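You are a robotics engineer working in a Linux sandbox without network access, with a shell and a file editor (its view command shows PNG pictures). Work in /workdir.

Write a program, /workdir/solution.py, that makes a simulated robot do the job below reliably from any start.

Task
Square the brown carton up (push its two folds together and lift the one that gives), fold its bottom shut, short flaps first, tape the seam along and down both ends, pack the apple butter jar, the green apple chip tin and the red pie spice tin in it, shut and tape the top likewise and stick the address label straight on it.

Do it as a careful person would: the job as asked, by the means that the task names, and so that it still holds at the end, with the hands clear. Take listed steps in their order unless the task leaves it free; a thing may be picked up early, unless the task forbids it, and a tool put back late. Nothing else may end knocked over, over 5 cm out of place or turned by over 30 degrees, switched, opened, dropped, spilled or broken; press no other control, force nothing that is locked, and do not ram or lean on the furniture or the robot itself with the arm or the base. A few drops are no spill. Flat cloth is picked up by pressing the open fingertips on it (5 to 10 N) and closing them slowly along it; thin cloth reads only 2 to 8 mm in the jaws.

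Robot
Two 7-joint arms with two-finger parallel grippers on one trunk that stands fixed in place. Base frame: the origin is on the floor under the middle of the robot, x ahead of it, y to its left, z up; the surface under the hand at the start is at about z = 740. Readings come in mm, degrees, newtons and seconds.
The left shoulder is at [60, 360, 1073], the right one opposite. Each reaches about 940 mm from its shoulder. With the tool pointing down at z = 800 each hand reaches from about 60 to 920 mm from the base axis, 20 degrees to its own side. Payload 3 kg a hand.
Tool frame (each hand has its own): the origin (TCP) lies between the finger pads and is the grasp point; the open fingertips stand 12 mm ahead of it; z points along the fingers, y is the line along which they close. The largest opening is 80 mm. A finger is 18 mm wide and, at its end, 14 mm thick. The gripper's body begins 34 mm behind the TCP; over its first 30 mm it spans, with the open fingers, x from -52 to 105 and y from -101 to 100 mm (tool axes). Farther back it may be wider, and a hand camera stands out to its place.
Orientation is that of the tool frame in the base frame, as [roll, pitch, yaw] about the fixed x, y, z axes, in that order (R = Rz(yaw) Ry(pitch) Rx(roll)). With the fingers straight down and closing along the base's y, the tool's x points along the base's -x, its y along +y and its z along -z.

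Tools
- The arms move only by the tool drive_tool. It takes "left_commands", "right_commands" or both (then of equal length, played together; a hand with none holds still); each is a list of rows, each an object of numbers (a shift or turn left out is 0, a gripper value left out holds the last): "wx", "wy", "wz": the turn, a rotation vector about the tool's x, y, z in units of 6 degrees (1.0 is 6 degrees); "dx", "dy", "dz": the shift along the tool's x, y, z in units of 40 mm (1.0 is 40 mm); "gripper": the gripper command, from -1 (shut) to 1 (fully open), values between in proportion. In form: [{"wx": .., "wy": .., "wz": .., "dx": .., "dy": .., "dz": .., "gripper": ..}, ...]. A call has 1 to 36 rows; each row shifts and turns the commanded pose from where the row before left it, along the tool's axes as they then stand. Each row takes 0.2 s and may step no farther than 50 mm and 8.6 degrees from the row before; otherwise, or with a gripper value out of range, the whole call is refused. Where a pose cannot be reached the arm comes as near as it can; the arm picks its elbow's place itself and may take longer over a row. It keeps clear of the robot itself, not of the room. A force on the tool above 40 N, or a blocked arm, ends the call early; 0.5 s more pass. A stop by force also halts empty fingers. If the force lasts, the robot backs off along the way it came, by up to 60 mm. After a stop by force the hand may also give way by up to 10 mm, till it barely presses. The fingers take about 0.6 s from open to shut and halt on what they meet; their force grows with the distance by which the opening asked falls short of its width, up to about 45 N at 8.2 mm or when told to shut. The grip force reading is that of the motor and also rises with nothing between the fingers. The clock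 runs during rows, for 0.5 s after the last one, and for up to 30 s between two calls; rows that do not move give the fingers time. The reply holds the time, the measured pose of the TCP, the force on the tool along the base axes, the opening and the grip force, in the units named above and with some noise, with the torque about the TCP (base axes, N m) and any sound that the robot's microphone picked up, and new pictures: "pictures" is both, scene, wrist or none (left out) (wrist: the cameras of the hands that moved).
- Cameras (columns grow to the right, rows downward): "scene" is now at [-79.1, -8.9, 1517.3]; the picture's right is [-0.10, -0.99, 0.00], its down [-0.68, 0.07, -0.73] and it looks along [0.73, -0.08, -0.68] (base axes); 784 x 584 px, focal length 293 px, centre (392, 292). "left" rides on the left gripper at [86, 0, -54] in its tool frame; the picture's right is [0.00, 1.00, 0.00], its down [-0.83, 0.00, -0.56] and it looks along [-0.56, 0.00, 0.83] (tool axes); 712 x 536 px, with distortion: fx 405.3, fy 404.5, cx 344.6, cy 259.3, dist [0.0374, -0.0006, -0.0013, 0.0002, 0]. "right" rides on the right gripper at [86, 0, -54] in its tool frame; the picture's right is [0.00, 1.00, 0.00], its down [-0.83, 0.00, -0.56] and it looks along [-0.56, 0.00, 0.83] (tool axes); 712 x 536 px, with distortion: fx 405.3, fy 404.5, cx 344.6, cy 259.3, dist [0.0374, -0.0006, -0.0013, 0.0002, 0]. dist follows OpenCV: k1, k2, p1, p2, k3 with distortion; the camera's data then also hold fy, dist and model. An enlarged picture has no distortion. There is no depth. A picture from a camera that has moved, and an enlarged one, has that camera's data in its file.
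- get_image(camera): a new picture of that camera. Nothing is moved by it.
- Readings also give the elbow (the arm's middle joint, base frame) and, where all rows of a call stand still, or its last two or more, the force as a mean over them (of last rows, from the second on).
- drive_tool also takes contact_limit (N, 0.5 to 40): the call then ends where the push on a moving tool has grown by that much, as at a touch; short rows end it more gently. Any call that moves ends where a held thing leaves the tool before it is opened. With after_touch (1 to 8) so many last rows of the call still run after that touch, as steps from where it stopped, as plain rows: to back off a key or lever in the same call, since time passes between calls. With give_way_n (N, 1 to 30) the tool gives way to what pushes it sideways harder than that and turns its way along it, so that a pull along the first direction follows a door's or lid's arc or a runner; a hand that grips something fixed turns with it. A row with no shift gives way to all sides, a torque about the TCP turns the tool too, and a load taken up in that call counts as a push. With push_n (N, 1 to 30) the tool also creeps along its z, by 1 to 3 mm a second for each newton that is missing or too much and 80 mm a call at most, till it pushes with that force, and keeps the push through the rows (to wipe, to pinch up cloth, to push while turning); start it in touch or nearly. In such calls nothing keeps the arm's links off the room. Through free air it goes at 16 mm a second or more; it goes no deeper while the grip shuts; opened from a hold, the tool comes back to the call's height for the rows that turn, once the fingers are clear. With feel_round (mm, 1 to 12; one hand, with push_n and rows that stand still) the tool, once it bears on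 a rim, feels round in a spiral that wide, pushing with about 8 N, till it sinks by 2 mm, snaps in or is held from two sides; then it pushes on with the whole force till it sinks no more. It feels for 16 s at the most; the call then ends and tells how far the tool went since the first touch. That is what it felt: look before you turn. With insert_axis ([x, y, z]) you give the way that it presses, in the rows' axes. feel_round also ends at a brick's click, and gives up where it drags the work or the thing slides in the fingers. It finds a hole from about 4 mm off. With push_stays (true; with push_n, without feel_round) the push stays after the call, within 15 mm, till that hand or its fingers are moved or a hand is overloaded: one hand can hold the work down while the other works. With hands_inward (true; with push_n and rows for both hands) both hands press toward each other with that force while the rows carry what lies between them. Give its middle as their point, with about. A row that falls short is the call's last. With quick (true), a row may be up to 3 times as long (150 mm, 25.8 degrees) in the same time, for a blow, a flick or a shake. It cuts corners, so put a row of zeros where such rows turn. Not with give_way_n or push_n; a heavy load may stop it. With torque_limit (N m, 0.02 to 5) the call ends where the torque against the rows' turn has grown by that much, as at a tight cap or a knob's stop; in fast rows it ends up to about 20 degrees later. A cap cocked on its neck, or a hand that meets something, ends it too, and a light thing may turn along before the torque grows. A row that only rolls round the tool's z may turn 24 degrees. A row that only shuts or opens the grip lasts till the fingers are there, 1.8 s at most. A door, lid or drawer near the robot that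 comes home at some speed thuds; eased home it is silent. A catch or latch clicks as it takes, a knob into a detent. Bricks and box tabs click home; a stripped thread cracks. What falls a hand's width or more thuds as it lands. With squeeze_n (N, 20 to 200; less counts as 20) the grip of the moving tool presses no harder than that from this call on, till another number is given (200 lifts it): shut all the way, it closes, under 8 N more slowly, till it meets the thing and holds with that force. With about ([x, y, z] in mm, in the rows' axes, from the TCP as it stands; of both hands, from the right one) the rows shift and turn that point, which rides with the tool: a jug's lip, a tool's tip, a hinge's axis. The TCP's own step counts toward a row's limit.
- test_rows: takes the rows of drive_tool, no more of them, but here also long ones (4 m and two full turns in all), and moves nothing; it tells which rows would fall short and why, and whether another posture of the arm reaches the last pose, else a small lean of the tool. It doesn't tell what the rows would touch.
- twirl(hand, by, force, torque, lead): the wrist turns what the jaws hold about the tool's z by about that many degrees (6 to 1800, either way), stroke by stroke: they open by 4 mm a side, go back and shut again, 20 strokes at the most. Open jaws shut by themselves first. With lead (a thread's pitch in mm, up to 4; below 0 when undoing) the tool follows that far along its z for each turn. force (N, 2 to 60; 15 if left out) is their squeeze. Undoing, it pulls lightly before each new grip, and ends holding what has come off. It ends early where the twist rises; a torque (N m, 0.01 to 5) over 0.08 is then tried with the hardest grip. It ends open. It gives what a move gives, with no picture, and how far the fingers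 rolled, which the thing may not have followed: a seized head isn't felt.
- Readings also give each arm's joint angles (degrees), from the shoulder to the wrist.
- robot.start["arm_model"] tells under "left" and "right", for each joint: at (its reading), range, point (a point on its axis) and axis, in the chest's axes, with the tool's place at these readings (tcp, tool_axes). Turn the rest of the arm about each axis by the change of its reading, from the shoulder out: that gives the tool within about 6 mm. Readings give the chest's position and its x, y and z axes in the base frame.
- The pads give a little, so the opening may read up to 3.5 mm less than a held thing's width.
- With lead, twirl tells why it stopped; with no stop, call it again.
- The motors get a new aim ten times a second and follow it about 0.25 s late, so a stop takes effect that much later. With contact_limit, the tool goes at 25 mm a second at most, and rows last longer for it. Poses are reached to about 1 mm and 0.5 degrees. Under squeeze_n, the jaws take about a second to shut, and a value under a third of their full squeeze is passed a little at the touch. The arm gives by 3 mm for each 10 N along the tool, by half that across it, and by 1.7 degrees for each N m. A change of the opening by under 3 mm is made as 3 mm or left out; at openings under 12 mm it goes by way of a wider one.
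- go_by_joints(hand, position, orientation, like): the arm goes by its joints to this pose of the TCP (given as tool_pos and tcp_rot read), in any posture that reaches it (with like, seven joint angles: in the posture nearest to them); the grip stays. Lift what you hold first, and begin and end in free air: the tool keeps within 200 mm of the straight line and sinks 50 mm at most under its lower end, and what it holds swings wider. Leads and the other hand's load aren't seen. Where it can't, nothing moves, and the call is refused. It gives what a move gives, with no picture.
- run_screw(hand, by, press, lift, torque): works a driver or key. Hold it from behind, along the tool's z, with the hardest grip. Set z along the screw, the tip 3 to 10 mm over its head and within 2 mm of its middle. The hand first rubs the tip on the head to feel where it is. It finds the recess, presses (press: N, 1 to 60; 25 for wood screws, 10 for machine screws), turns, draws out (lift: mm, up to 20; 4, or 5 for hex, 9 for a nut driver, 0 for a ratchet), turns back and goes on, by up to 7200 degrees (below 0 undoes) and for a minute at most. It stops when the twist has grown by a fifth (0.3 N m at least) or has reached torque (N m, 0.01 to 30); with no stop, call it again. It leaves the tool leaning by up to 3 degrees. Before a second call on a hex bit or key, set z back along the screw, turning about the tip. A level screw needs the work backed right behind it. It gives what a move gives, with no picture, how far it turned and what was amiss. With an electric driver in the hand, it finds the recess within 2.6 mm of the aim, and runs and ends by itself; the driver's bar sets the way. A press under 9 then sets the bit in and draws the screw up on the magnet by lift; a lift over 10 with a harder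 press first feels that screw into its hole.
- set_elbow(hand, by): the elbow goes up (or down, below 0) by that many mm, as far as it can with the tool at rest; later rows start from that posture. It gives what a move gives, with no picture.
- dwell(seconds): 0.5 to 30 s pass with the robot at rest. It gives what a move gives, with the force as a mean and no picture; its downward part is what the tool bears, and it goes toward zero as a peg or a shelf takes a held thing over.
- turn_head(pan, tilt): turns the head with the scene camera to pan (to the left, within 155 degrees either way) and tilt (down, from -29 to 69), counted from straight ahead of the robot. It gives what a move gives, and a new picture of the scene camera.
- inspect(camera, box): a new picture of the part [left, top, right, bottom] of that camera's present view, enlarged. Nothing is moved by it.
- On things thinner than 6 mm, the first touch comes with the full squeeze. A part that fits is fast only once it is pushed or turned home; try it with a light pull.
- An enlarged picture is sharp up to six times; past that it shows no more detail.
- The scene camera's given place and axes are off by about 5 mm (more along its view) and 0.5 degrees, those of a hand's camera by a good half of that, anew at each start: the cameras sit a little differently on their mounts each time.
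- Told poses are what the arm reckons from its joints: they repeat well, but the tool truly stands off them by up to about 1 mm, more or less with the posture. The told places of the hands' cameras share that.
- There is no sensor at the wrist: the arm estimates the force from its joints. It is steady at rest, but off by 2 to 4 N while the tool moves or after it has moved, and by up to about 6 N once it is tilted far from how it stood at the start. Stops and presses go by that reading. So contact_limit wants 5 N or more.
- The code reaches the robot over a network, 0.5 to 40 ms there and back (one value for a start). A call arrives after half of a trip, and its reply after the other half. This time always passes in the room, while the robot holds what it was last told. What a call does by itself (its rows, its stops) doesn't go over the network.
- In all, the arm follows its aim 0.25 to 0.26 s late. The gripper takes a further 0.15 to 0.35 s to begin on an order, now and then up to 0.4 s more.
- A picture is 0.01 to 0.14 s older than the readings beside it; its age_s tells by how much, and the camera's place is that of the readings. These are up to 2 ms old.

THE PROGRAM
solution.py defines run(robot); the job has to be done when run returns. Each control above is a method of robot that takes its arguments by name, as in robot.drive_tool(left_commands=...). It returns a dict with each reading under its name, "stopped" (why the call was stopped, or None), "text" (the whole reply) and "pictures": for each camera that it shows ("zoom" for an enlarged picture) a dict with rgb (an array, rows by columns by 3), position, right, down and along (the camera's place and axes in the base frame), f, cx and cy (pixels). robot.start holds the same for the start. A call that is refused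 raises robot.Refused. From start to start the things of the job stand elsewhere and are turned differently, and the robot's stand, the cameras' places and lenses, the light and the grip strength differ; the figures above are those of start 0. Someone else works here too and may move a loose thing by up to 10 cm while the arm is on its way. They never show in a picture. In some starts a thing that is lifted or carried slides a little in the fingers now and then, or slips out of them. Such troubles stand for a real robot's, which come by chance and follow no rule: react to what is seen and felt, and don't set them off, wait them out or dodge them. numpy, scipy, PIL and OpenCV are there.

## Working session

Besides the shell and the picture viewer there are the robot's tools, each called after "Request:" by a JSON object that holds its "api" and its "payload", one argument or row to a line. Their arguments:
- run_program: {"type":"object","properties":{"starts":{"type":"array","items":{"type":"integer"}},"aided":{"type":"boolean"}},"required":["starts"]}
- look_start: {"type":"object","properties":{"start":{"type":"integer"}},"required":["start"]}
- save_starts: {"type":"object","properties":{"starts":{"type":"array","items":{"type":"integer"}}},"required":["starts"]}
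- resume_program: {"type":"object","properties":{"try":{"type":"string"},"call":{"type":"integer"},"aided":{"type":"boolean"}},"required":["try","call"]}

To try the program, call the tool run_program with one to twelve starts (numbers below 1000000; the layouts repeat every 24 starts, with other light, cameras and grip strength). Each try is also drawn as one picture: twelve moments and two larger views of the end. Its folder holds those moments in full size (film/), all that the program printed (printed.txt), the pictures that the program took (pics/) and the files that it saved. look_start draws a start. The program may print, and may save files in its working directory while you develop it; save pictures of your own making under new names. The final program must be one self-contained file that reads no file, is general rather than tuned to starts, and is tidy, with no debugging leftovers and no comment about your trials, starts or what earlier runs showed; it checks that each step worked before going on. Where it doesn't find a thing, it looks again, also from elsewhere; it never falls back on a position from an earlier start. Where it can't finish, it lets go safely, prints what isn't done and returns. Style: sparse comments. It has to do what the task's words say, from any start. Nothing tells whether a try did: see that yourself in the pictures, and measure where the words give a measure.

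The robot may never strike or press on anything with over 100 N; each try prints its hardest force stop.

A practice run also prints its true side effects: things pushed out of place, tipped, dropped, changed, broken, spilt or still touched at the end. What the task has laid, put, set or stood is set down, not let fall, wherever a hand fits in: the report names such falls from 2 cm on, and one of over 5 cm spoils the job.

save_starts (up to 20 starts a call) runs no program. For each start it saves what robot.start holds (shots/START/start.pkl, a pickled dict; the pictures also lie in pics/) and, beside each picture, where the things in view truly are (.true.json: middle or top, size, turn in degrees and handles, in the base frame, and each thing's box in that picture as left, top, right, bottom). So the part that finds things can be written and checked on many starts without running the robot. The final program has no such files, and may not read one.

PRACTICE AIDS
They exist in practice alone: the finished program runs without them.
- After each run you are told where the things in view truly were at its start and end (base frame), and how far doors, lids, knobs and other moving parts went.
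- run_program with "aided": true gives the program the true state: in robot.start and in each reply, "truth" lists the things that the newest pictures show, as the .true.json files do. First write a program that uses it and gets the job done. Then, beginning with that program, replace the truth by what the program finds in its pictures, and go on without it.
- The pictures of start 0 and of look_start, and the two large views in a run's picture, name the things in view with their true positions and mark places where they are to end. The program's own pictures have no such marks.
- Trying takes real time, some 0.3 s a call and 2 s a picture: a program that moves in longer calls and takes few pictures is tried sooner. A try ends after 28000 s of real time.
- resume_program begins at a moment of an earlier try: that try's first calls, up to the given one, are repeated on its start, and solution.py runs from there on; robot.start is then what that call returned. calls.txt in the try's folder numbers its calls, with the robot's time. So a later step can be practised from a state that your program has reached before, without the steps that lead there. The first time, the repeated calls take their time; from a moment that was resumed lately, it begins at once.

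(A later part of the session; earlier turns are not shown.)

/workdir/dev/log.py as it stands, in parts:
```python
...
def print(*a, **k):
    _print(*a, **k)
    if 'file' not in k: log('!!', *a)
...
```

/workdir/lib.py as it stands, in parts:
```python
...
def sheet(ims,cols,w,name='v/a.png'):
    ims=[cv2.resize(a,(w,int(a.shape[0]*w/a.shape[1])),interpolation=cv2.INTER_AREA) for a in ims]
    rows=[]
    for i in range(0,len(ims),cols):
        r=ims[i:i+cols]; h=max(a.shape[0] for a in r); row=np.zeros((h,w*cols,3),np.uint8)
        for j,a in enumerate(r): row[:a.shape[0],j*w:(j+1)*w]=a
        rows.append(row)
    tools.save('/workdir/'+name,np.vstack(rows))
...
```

View /workdir/v/a1.png

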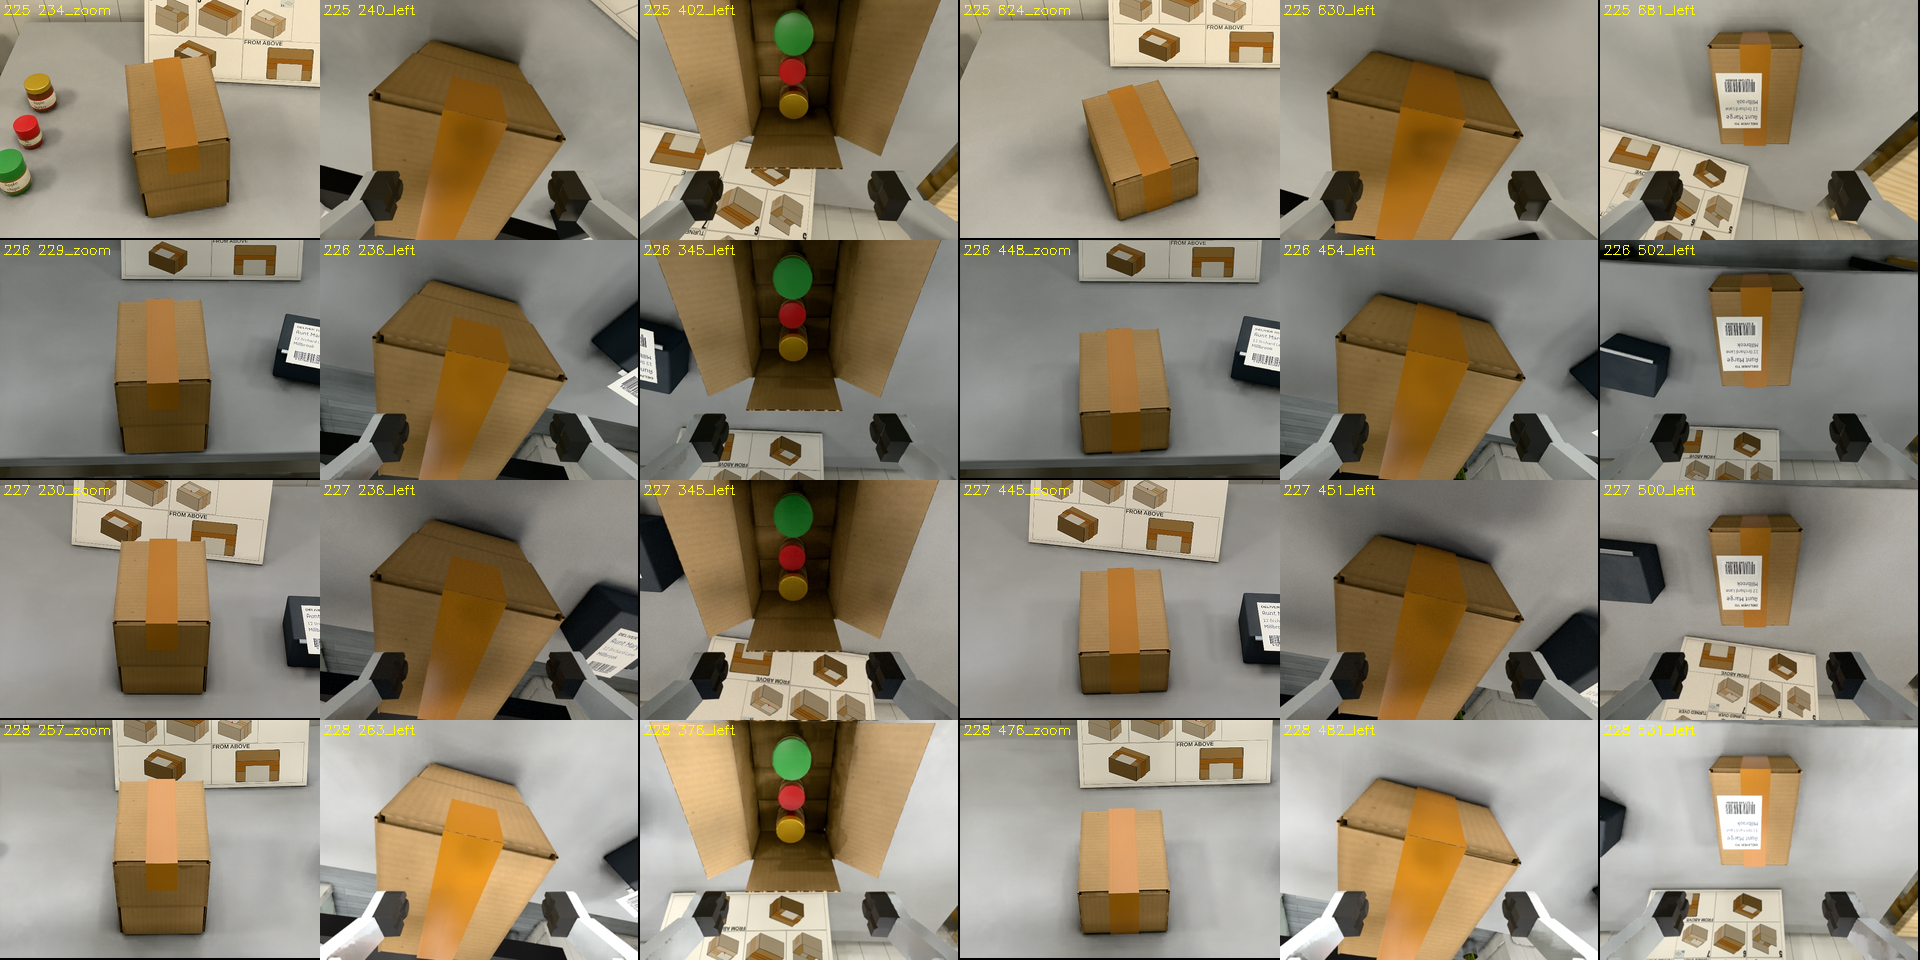

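View /workdir/v/a2.png

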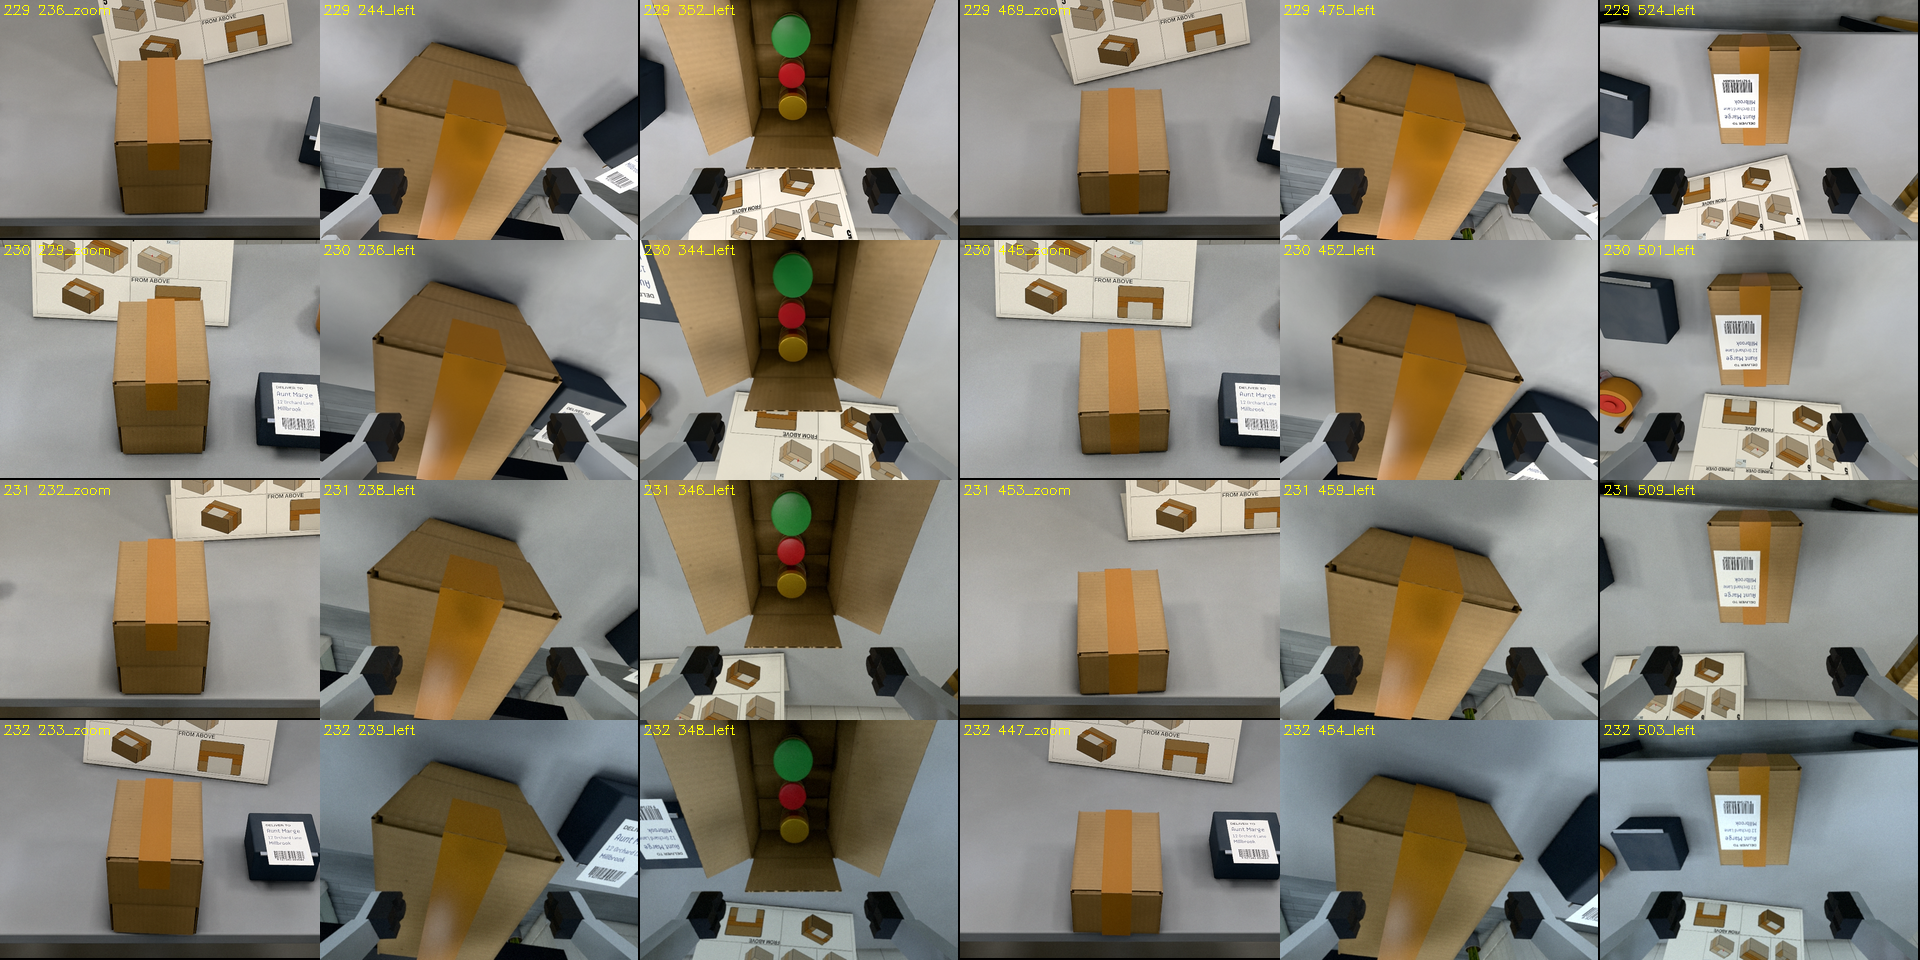

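View /workdir/v/a3.png

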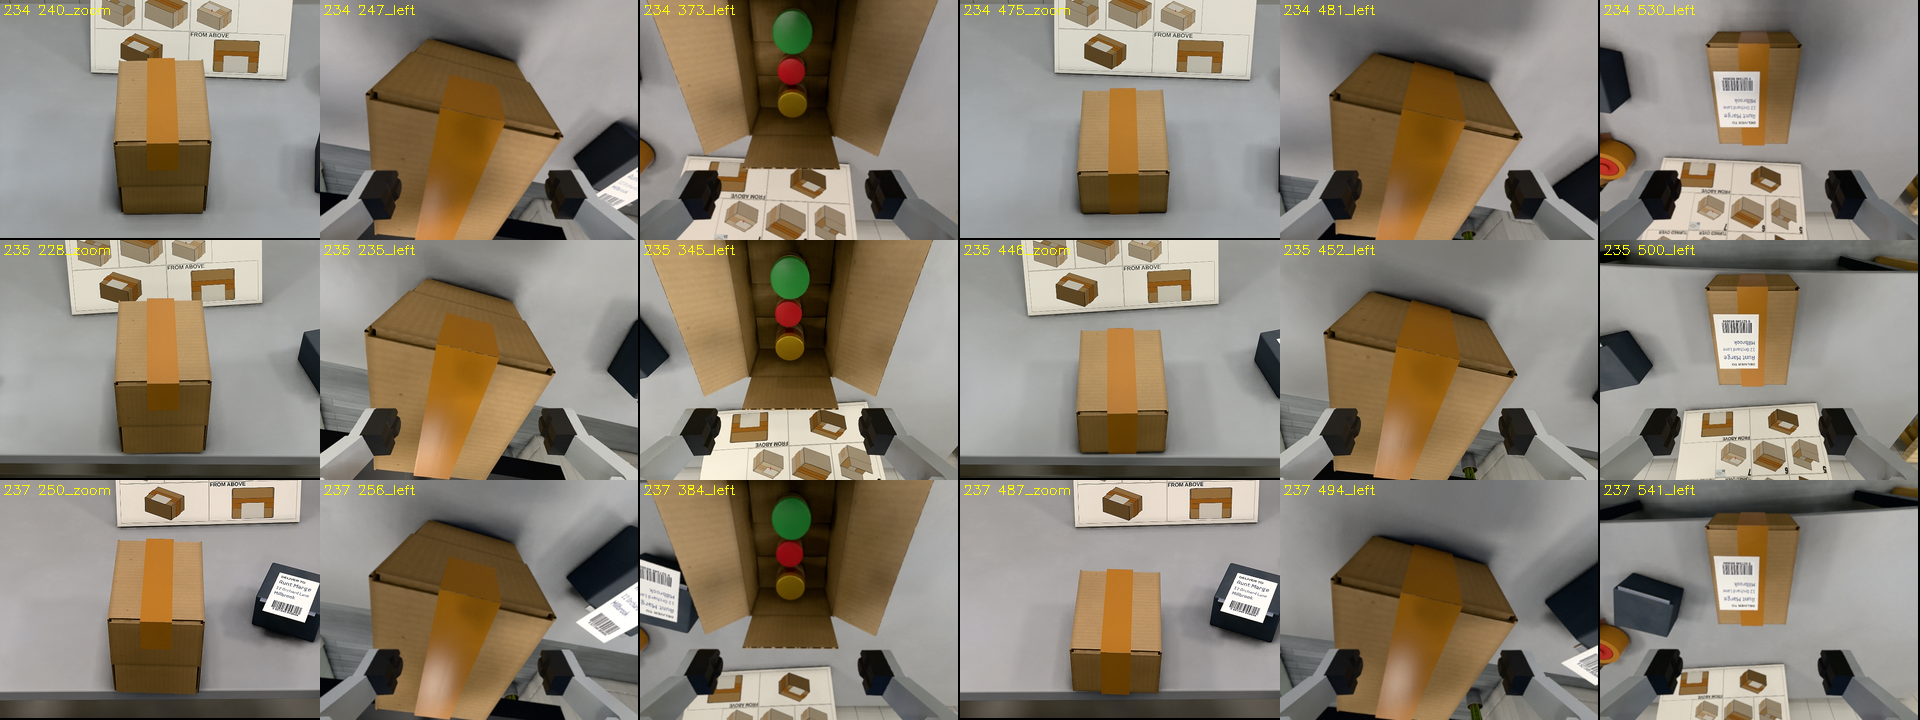

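```bash
cd /workdir; cat > t43.py <<'E'
from lib import *
ims=[]
for s,ns in ((233,'448_zoom 459_right 461_right 545_zoom'),(225,'483_zoom 533_zoom 574_zoom 683_zoom')):
    for n in ns.split():
        im=cv2.imread(f'runs/110_start{s}/pics/{n}.png')[...,::-1].copy(); cv2.putText(im,f'{s} {n}',(5,30),0,1,(255,255,0),2); ims.append(im)
sheet(ims,4,450,'v/b.png')
E
python3 t43.py; cat t35.py; python3 t35.py 110; python3 -m pyflakes solution.py 2>&1 | head; grep -n "open(\|truth\|pickle\|imwrite\|PROBE\|TODO" solution.py; grep -c "print(" solution.py; awk 'length>135' solution.py | wc -l
```

```text
import sys
from lib import *
ims=[]
for d in sorted(glob.glob(f'runs/{sys.argv[1]}_start*')):
    fs=sorted(glob.glob(d+'/film/*.png'))
    im=cv2.imread(fs[int(sys.argv[2]) if len(sys.argv)>2 else -1])[...,::-1].copy(); cv2.putText(im,d[-3:],(5,30),0,1,(255,255,0),2); ims.append(im)
print(fs); sheet(ims,4,480)
['runs/110_start237/film/00_0s.png', 'runs/110_start237/film/01_34s.png', 'runs/110_start237/film/02_71s.png', 'runs/110_start237/film/03_110s.png', 'runs/110_start237/film/04_160s.png', 'runs/110_start237/film/05_257s.png', 'runs/110_start237/film/06_329s.png', 'runs/110_start237/film/07_458s.png', 'runs/110_start237/film/08_631s.png', 'runs/110_start237/film/09_780s.png', 'runs/110_start237/film/10_918s.png', 'runs/110_start237/film/11_1065s.png']
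python3.13: No module named pyflakes
1177:def break_open(job, height):
1264:        folds = break_open(job, next(job.fold_heights)) if corner < 7 else take_folds(job, corner)
4
1
```

View /workdir/v/b.png

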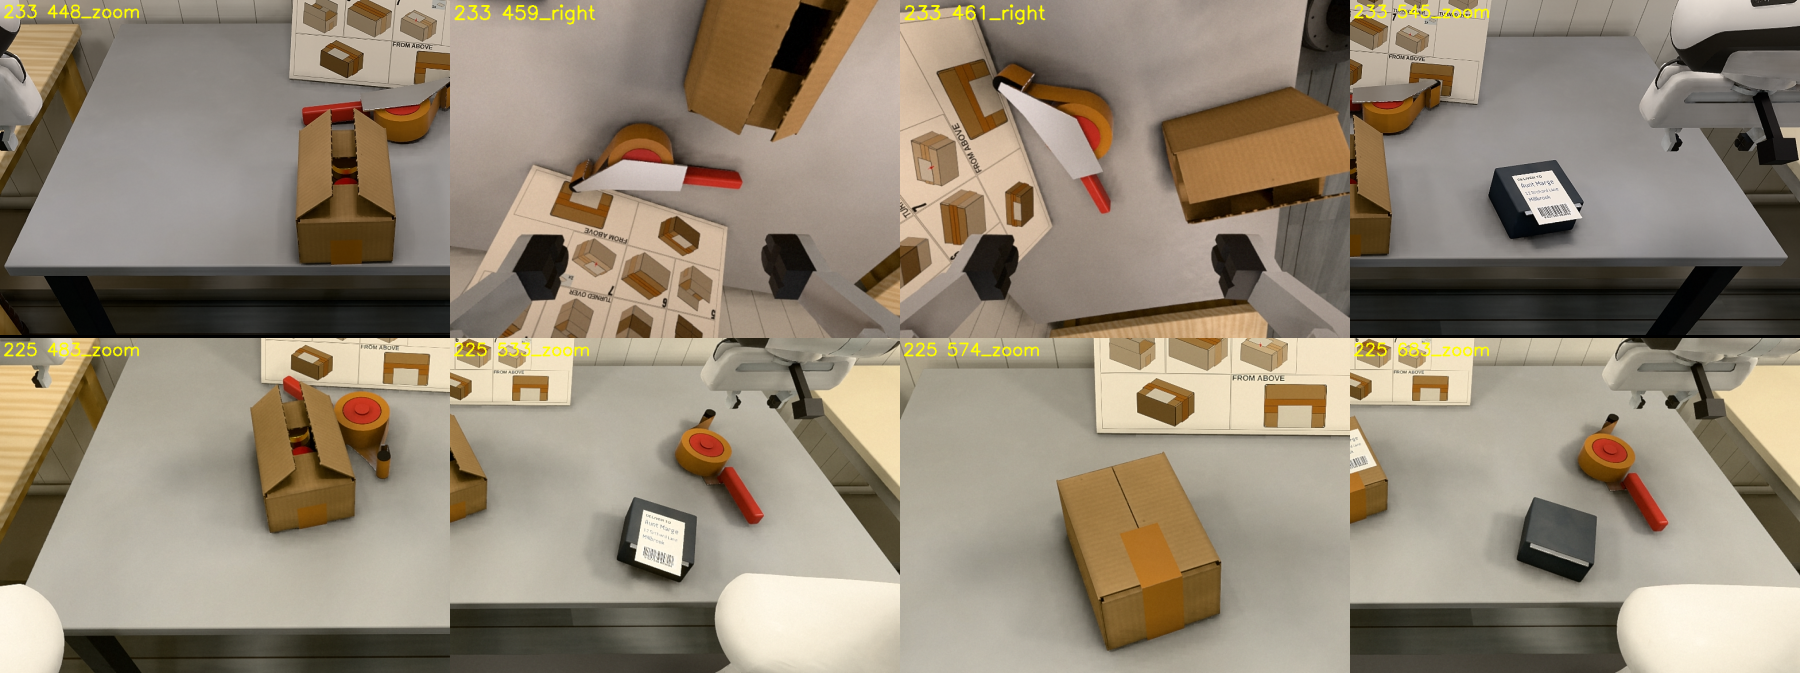

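View /workdir/v/a.png

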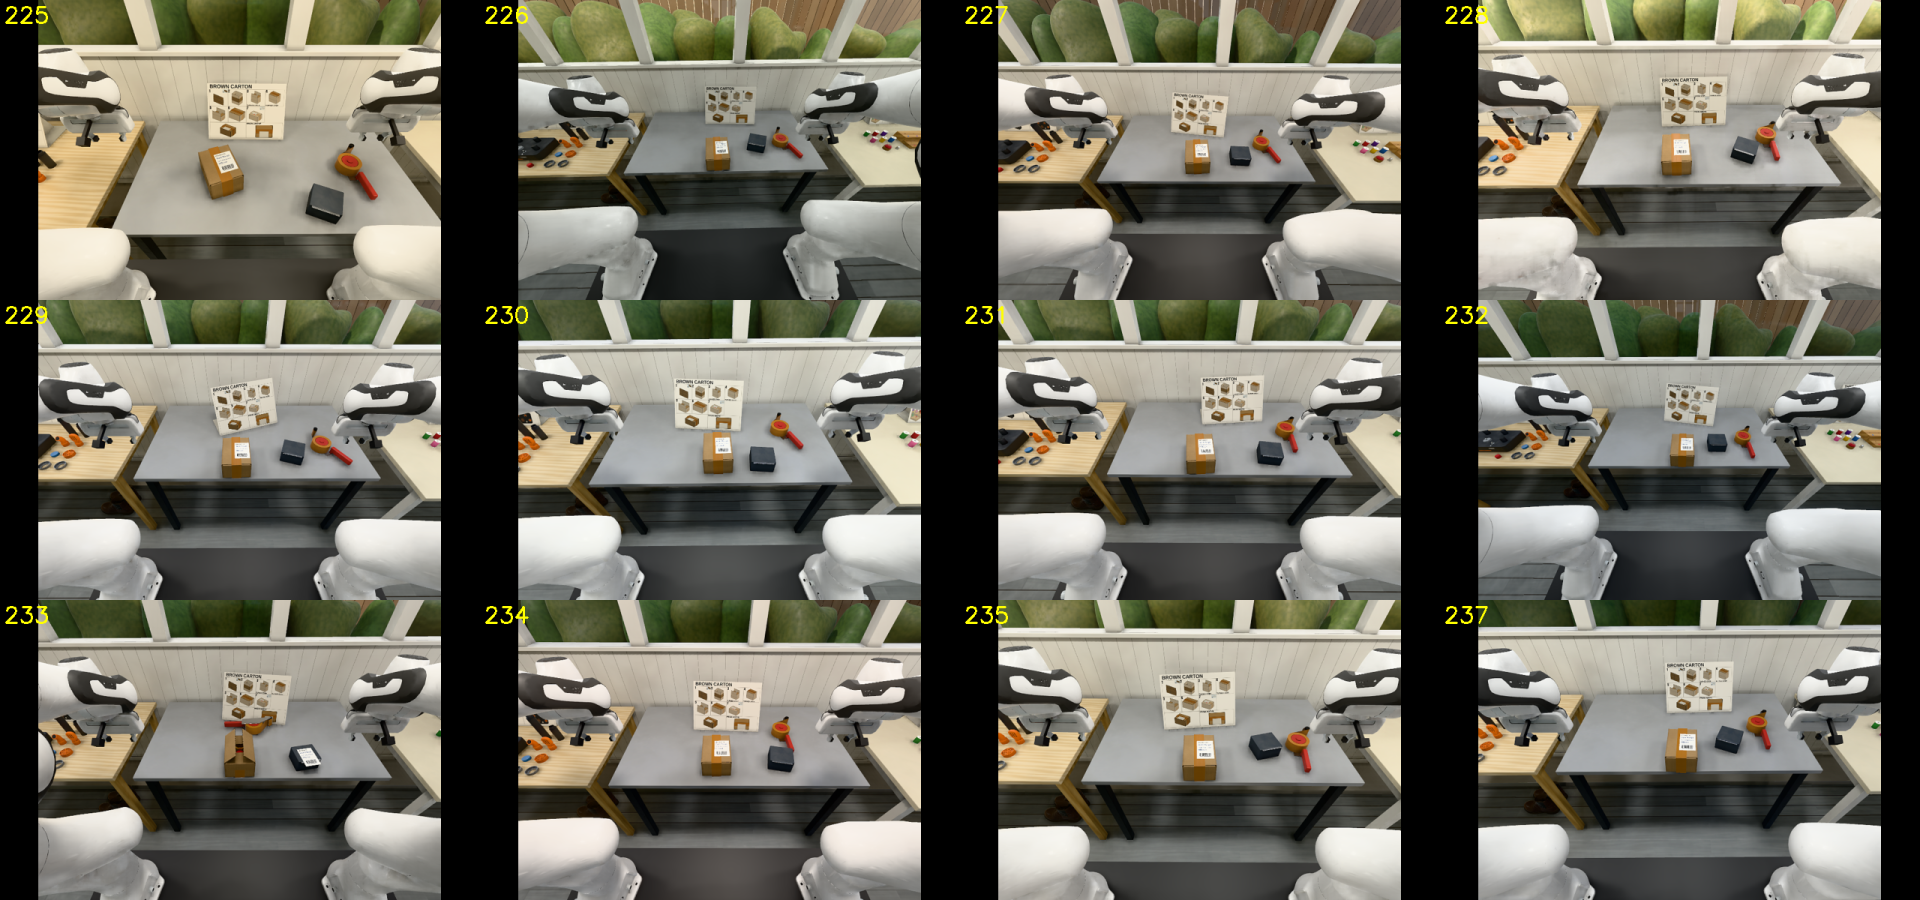

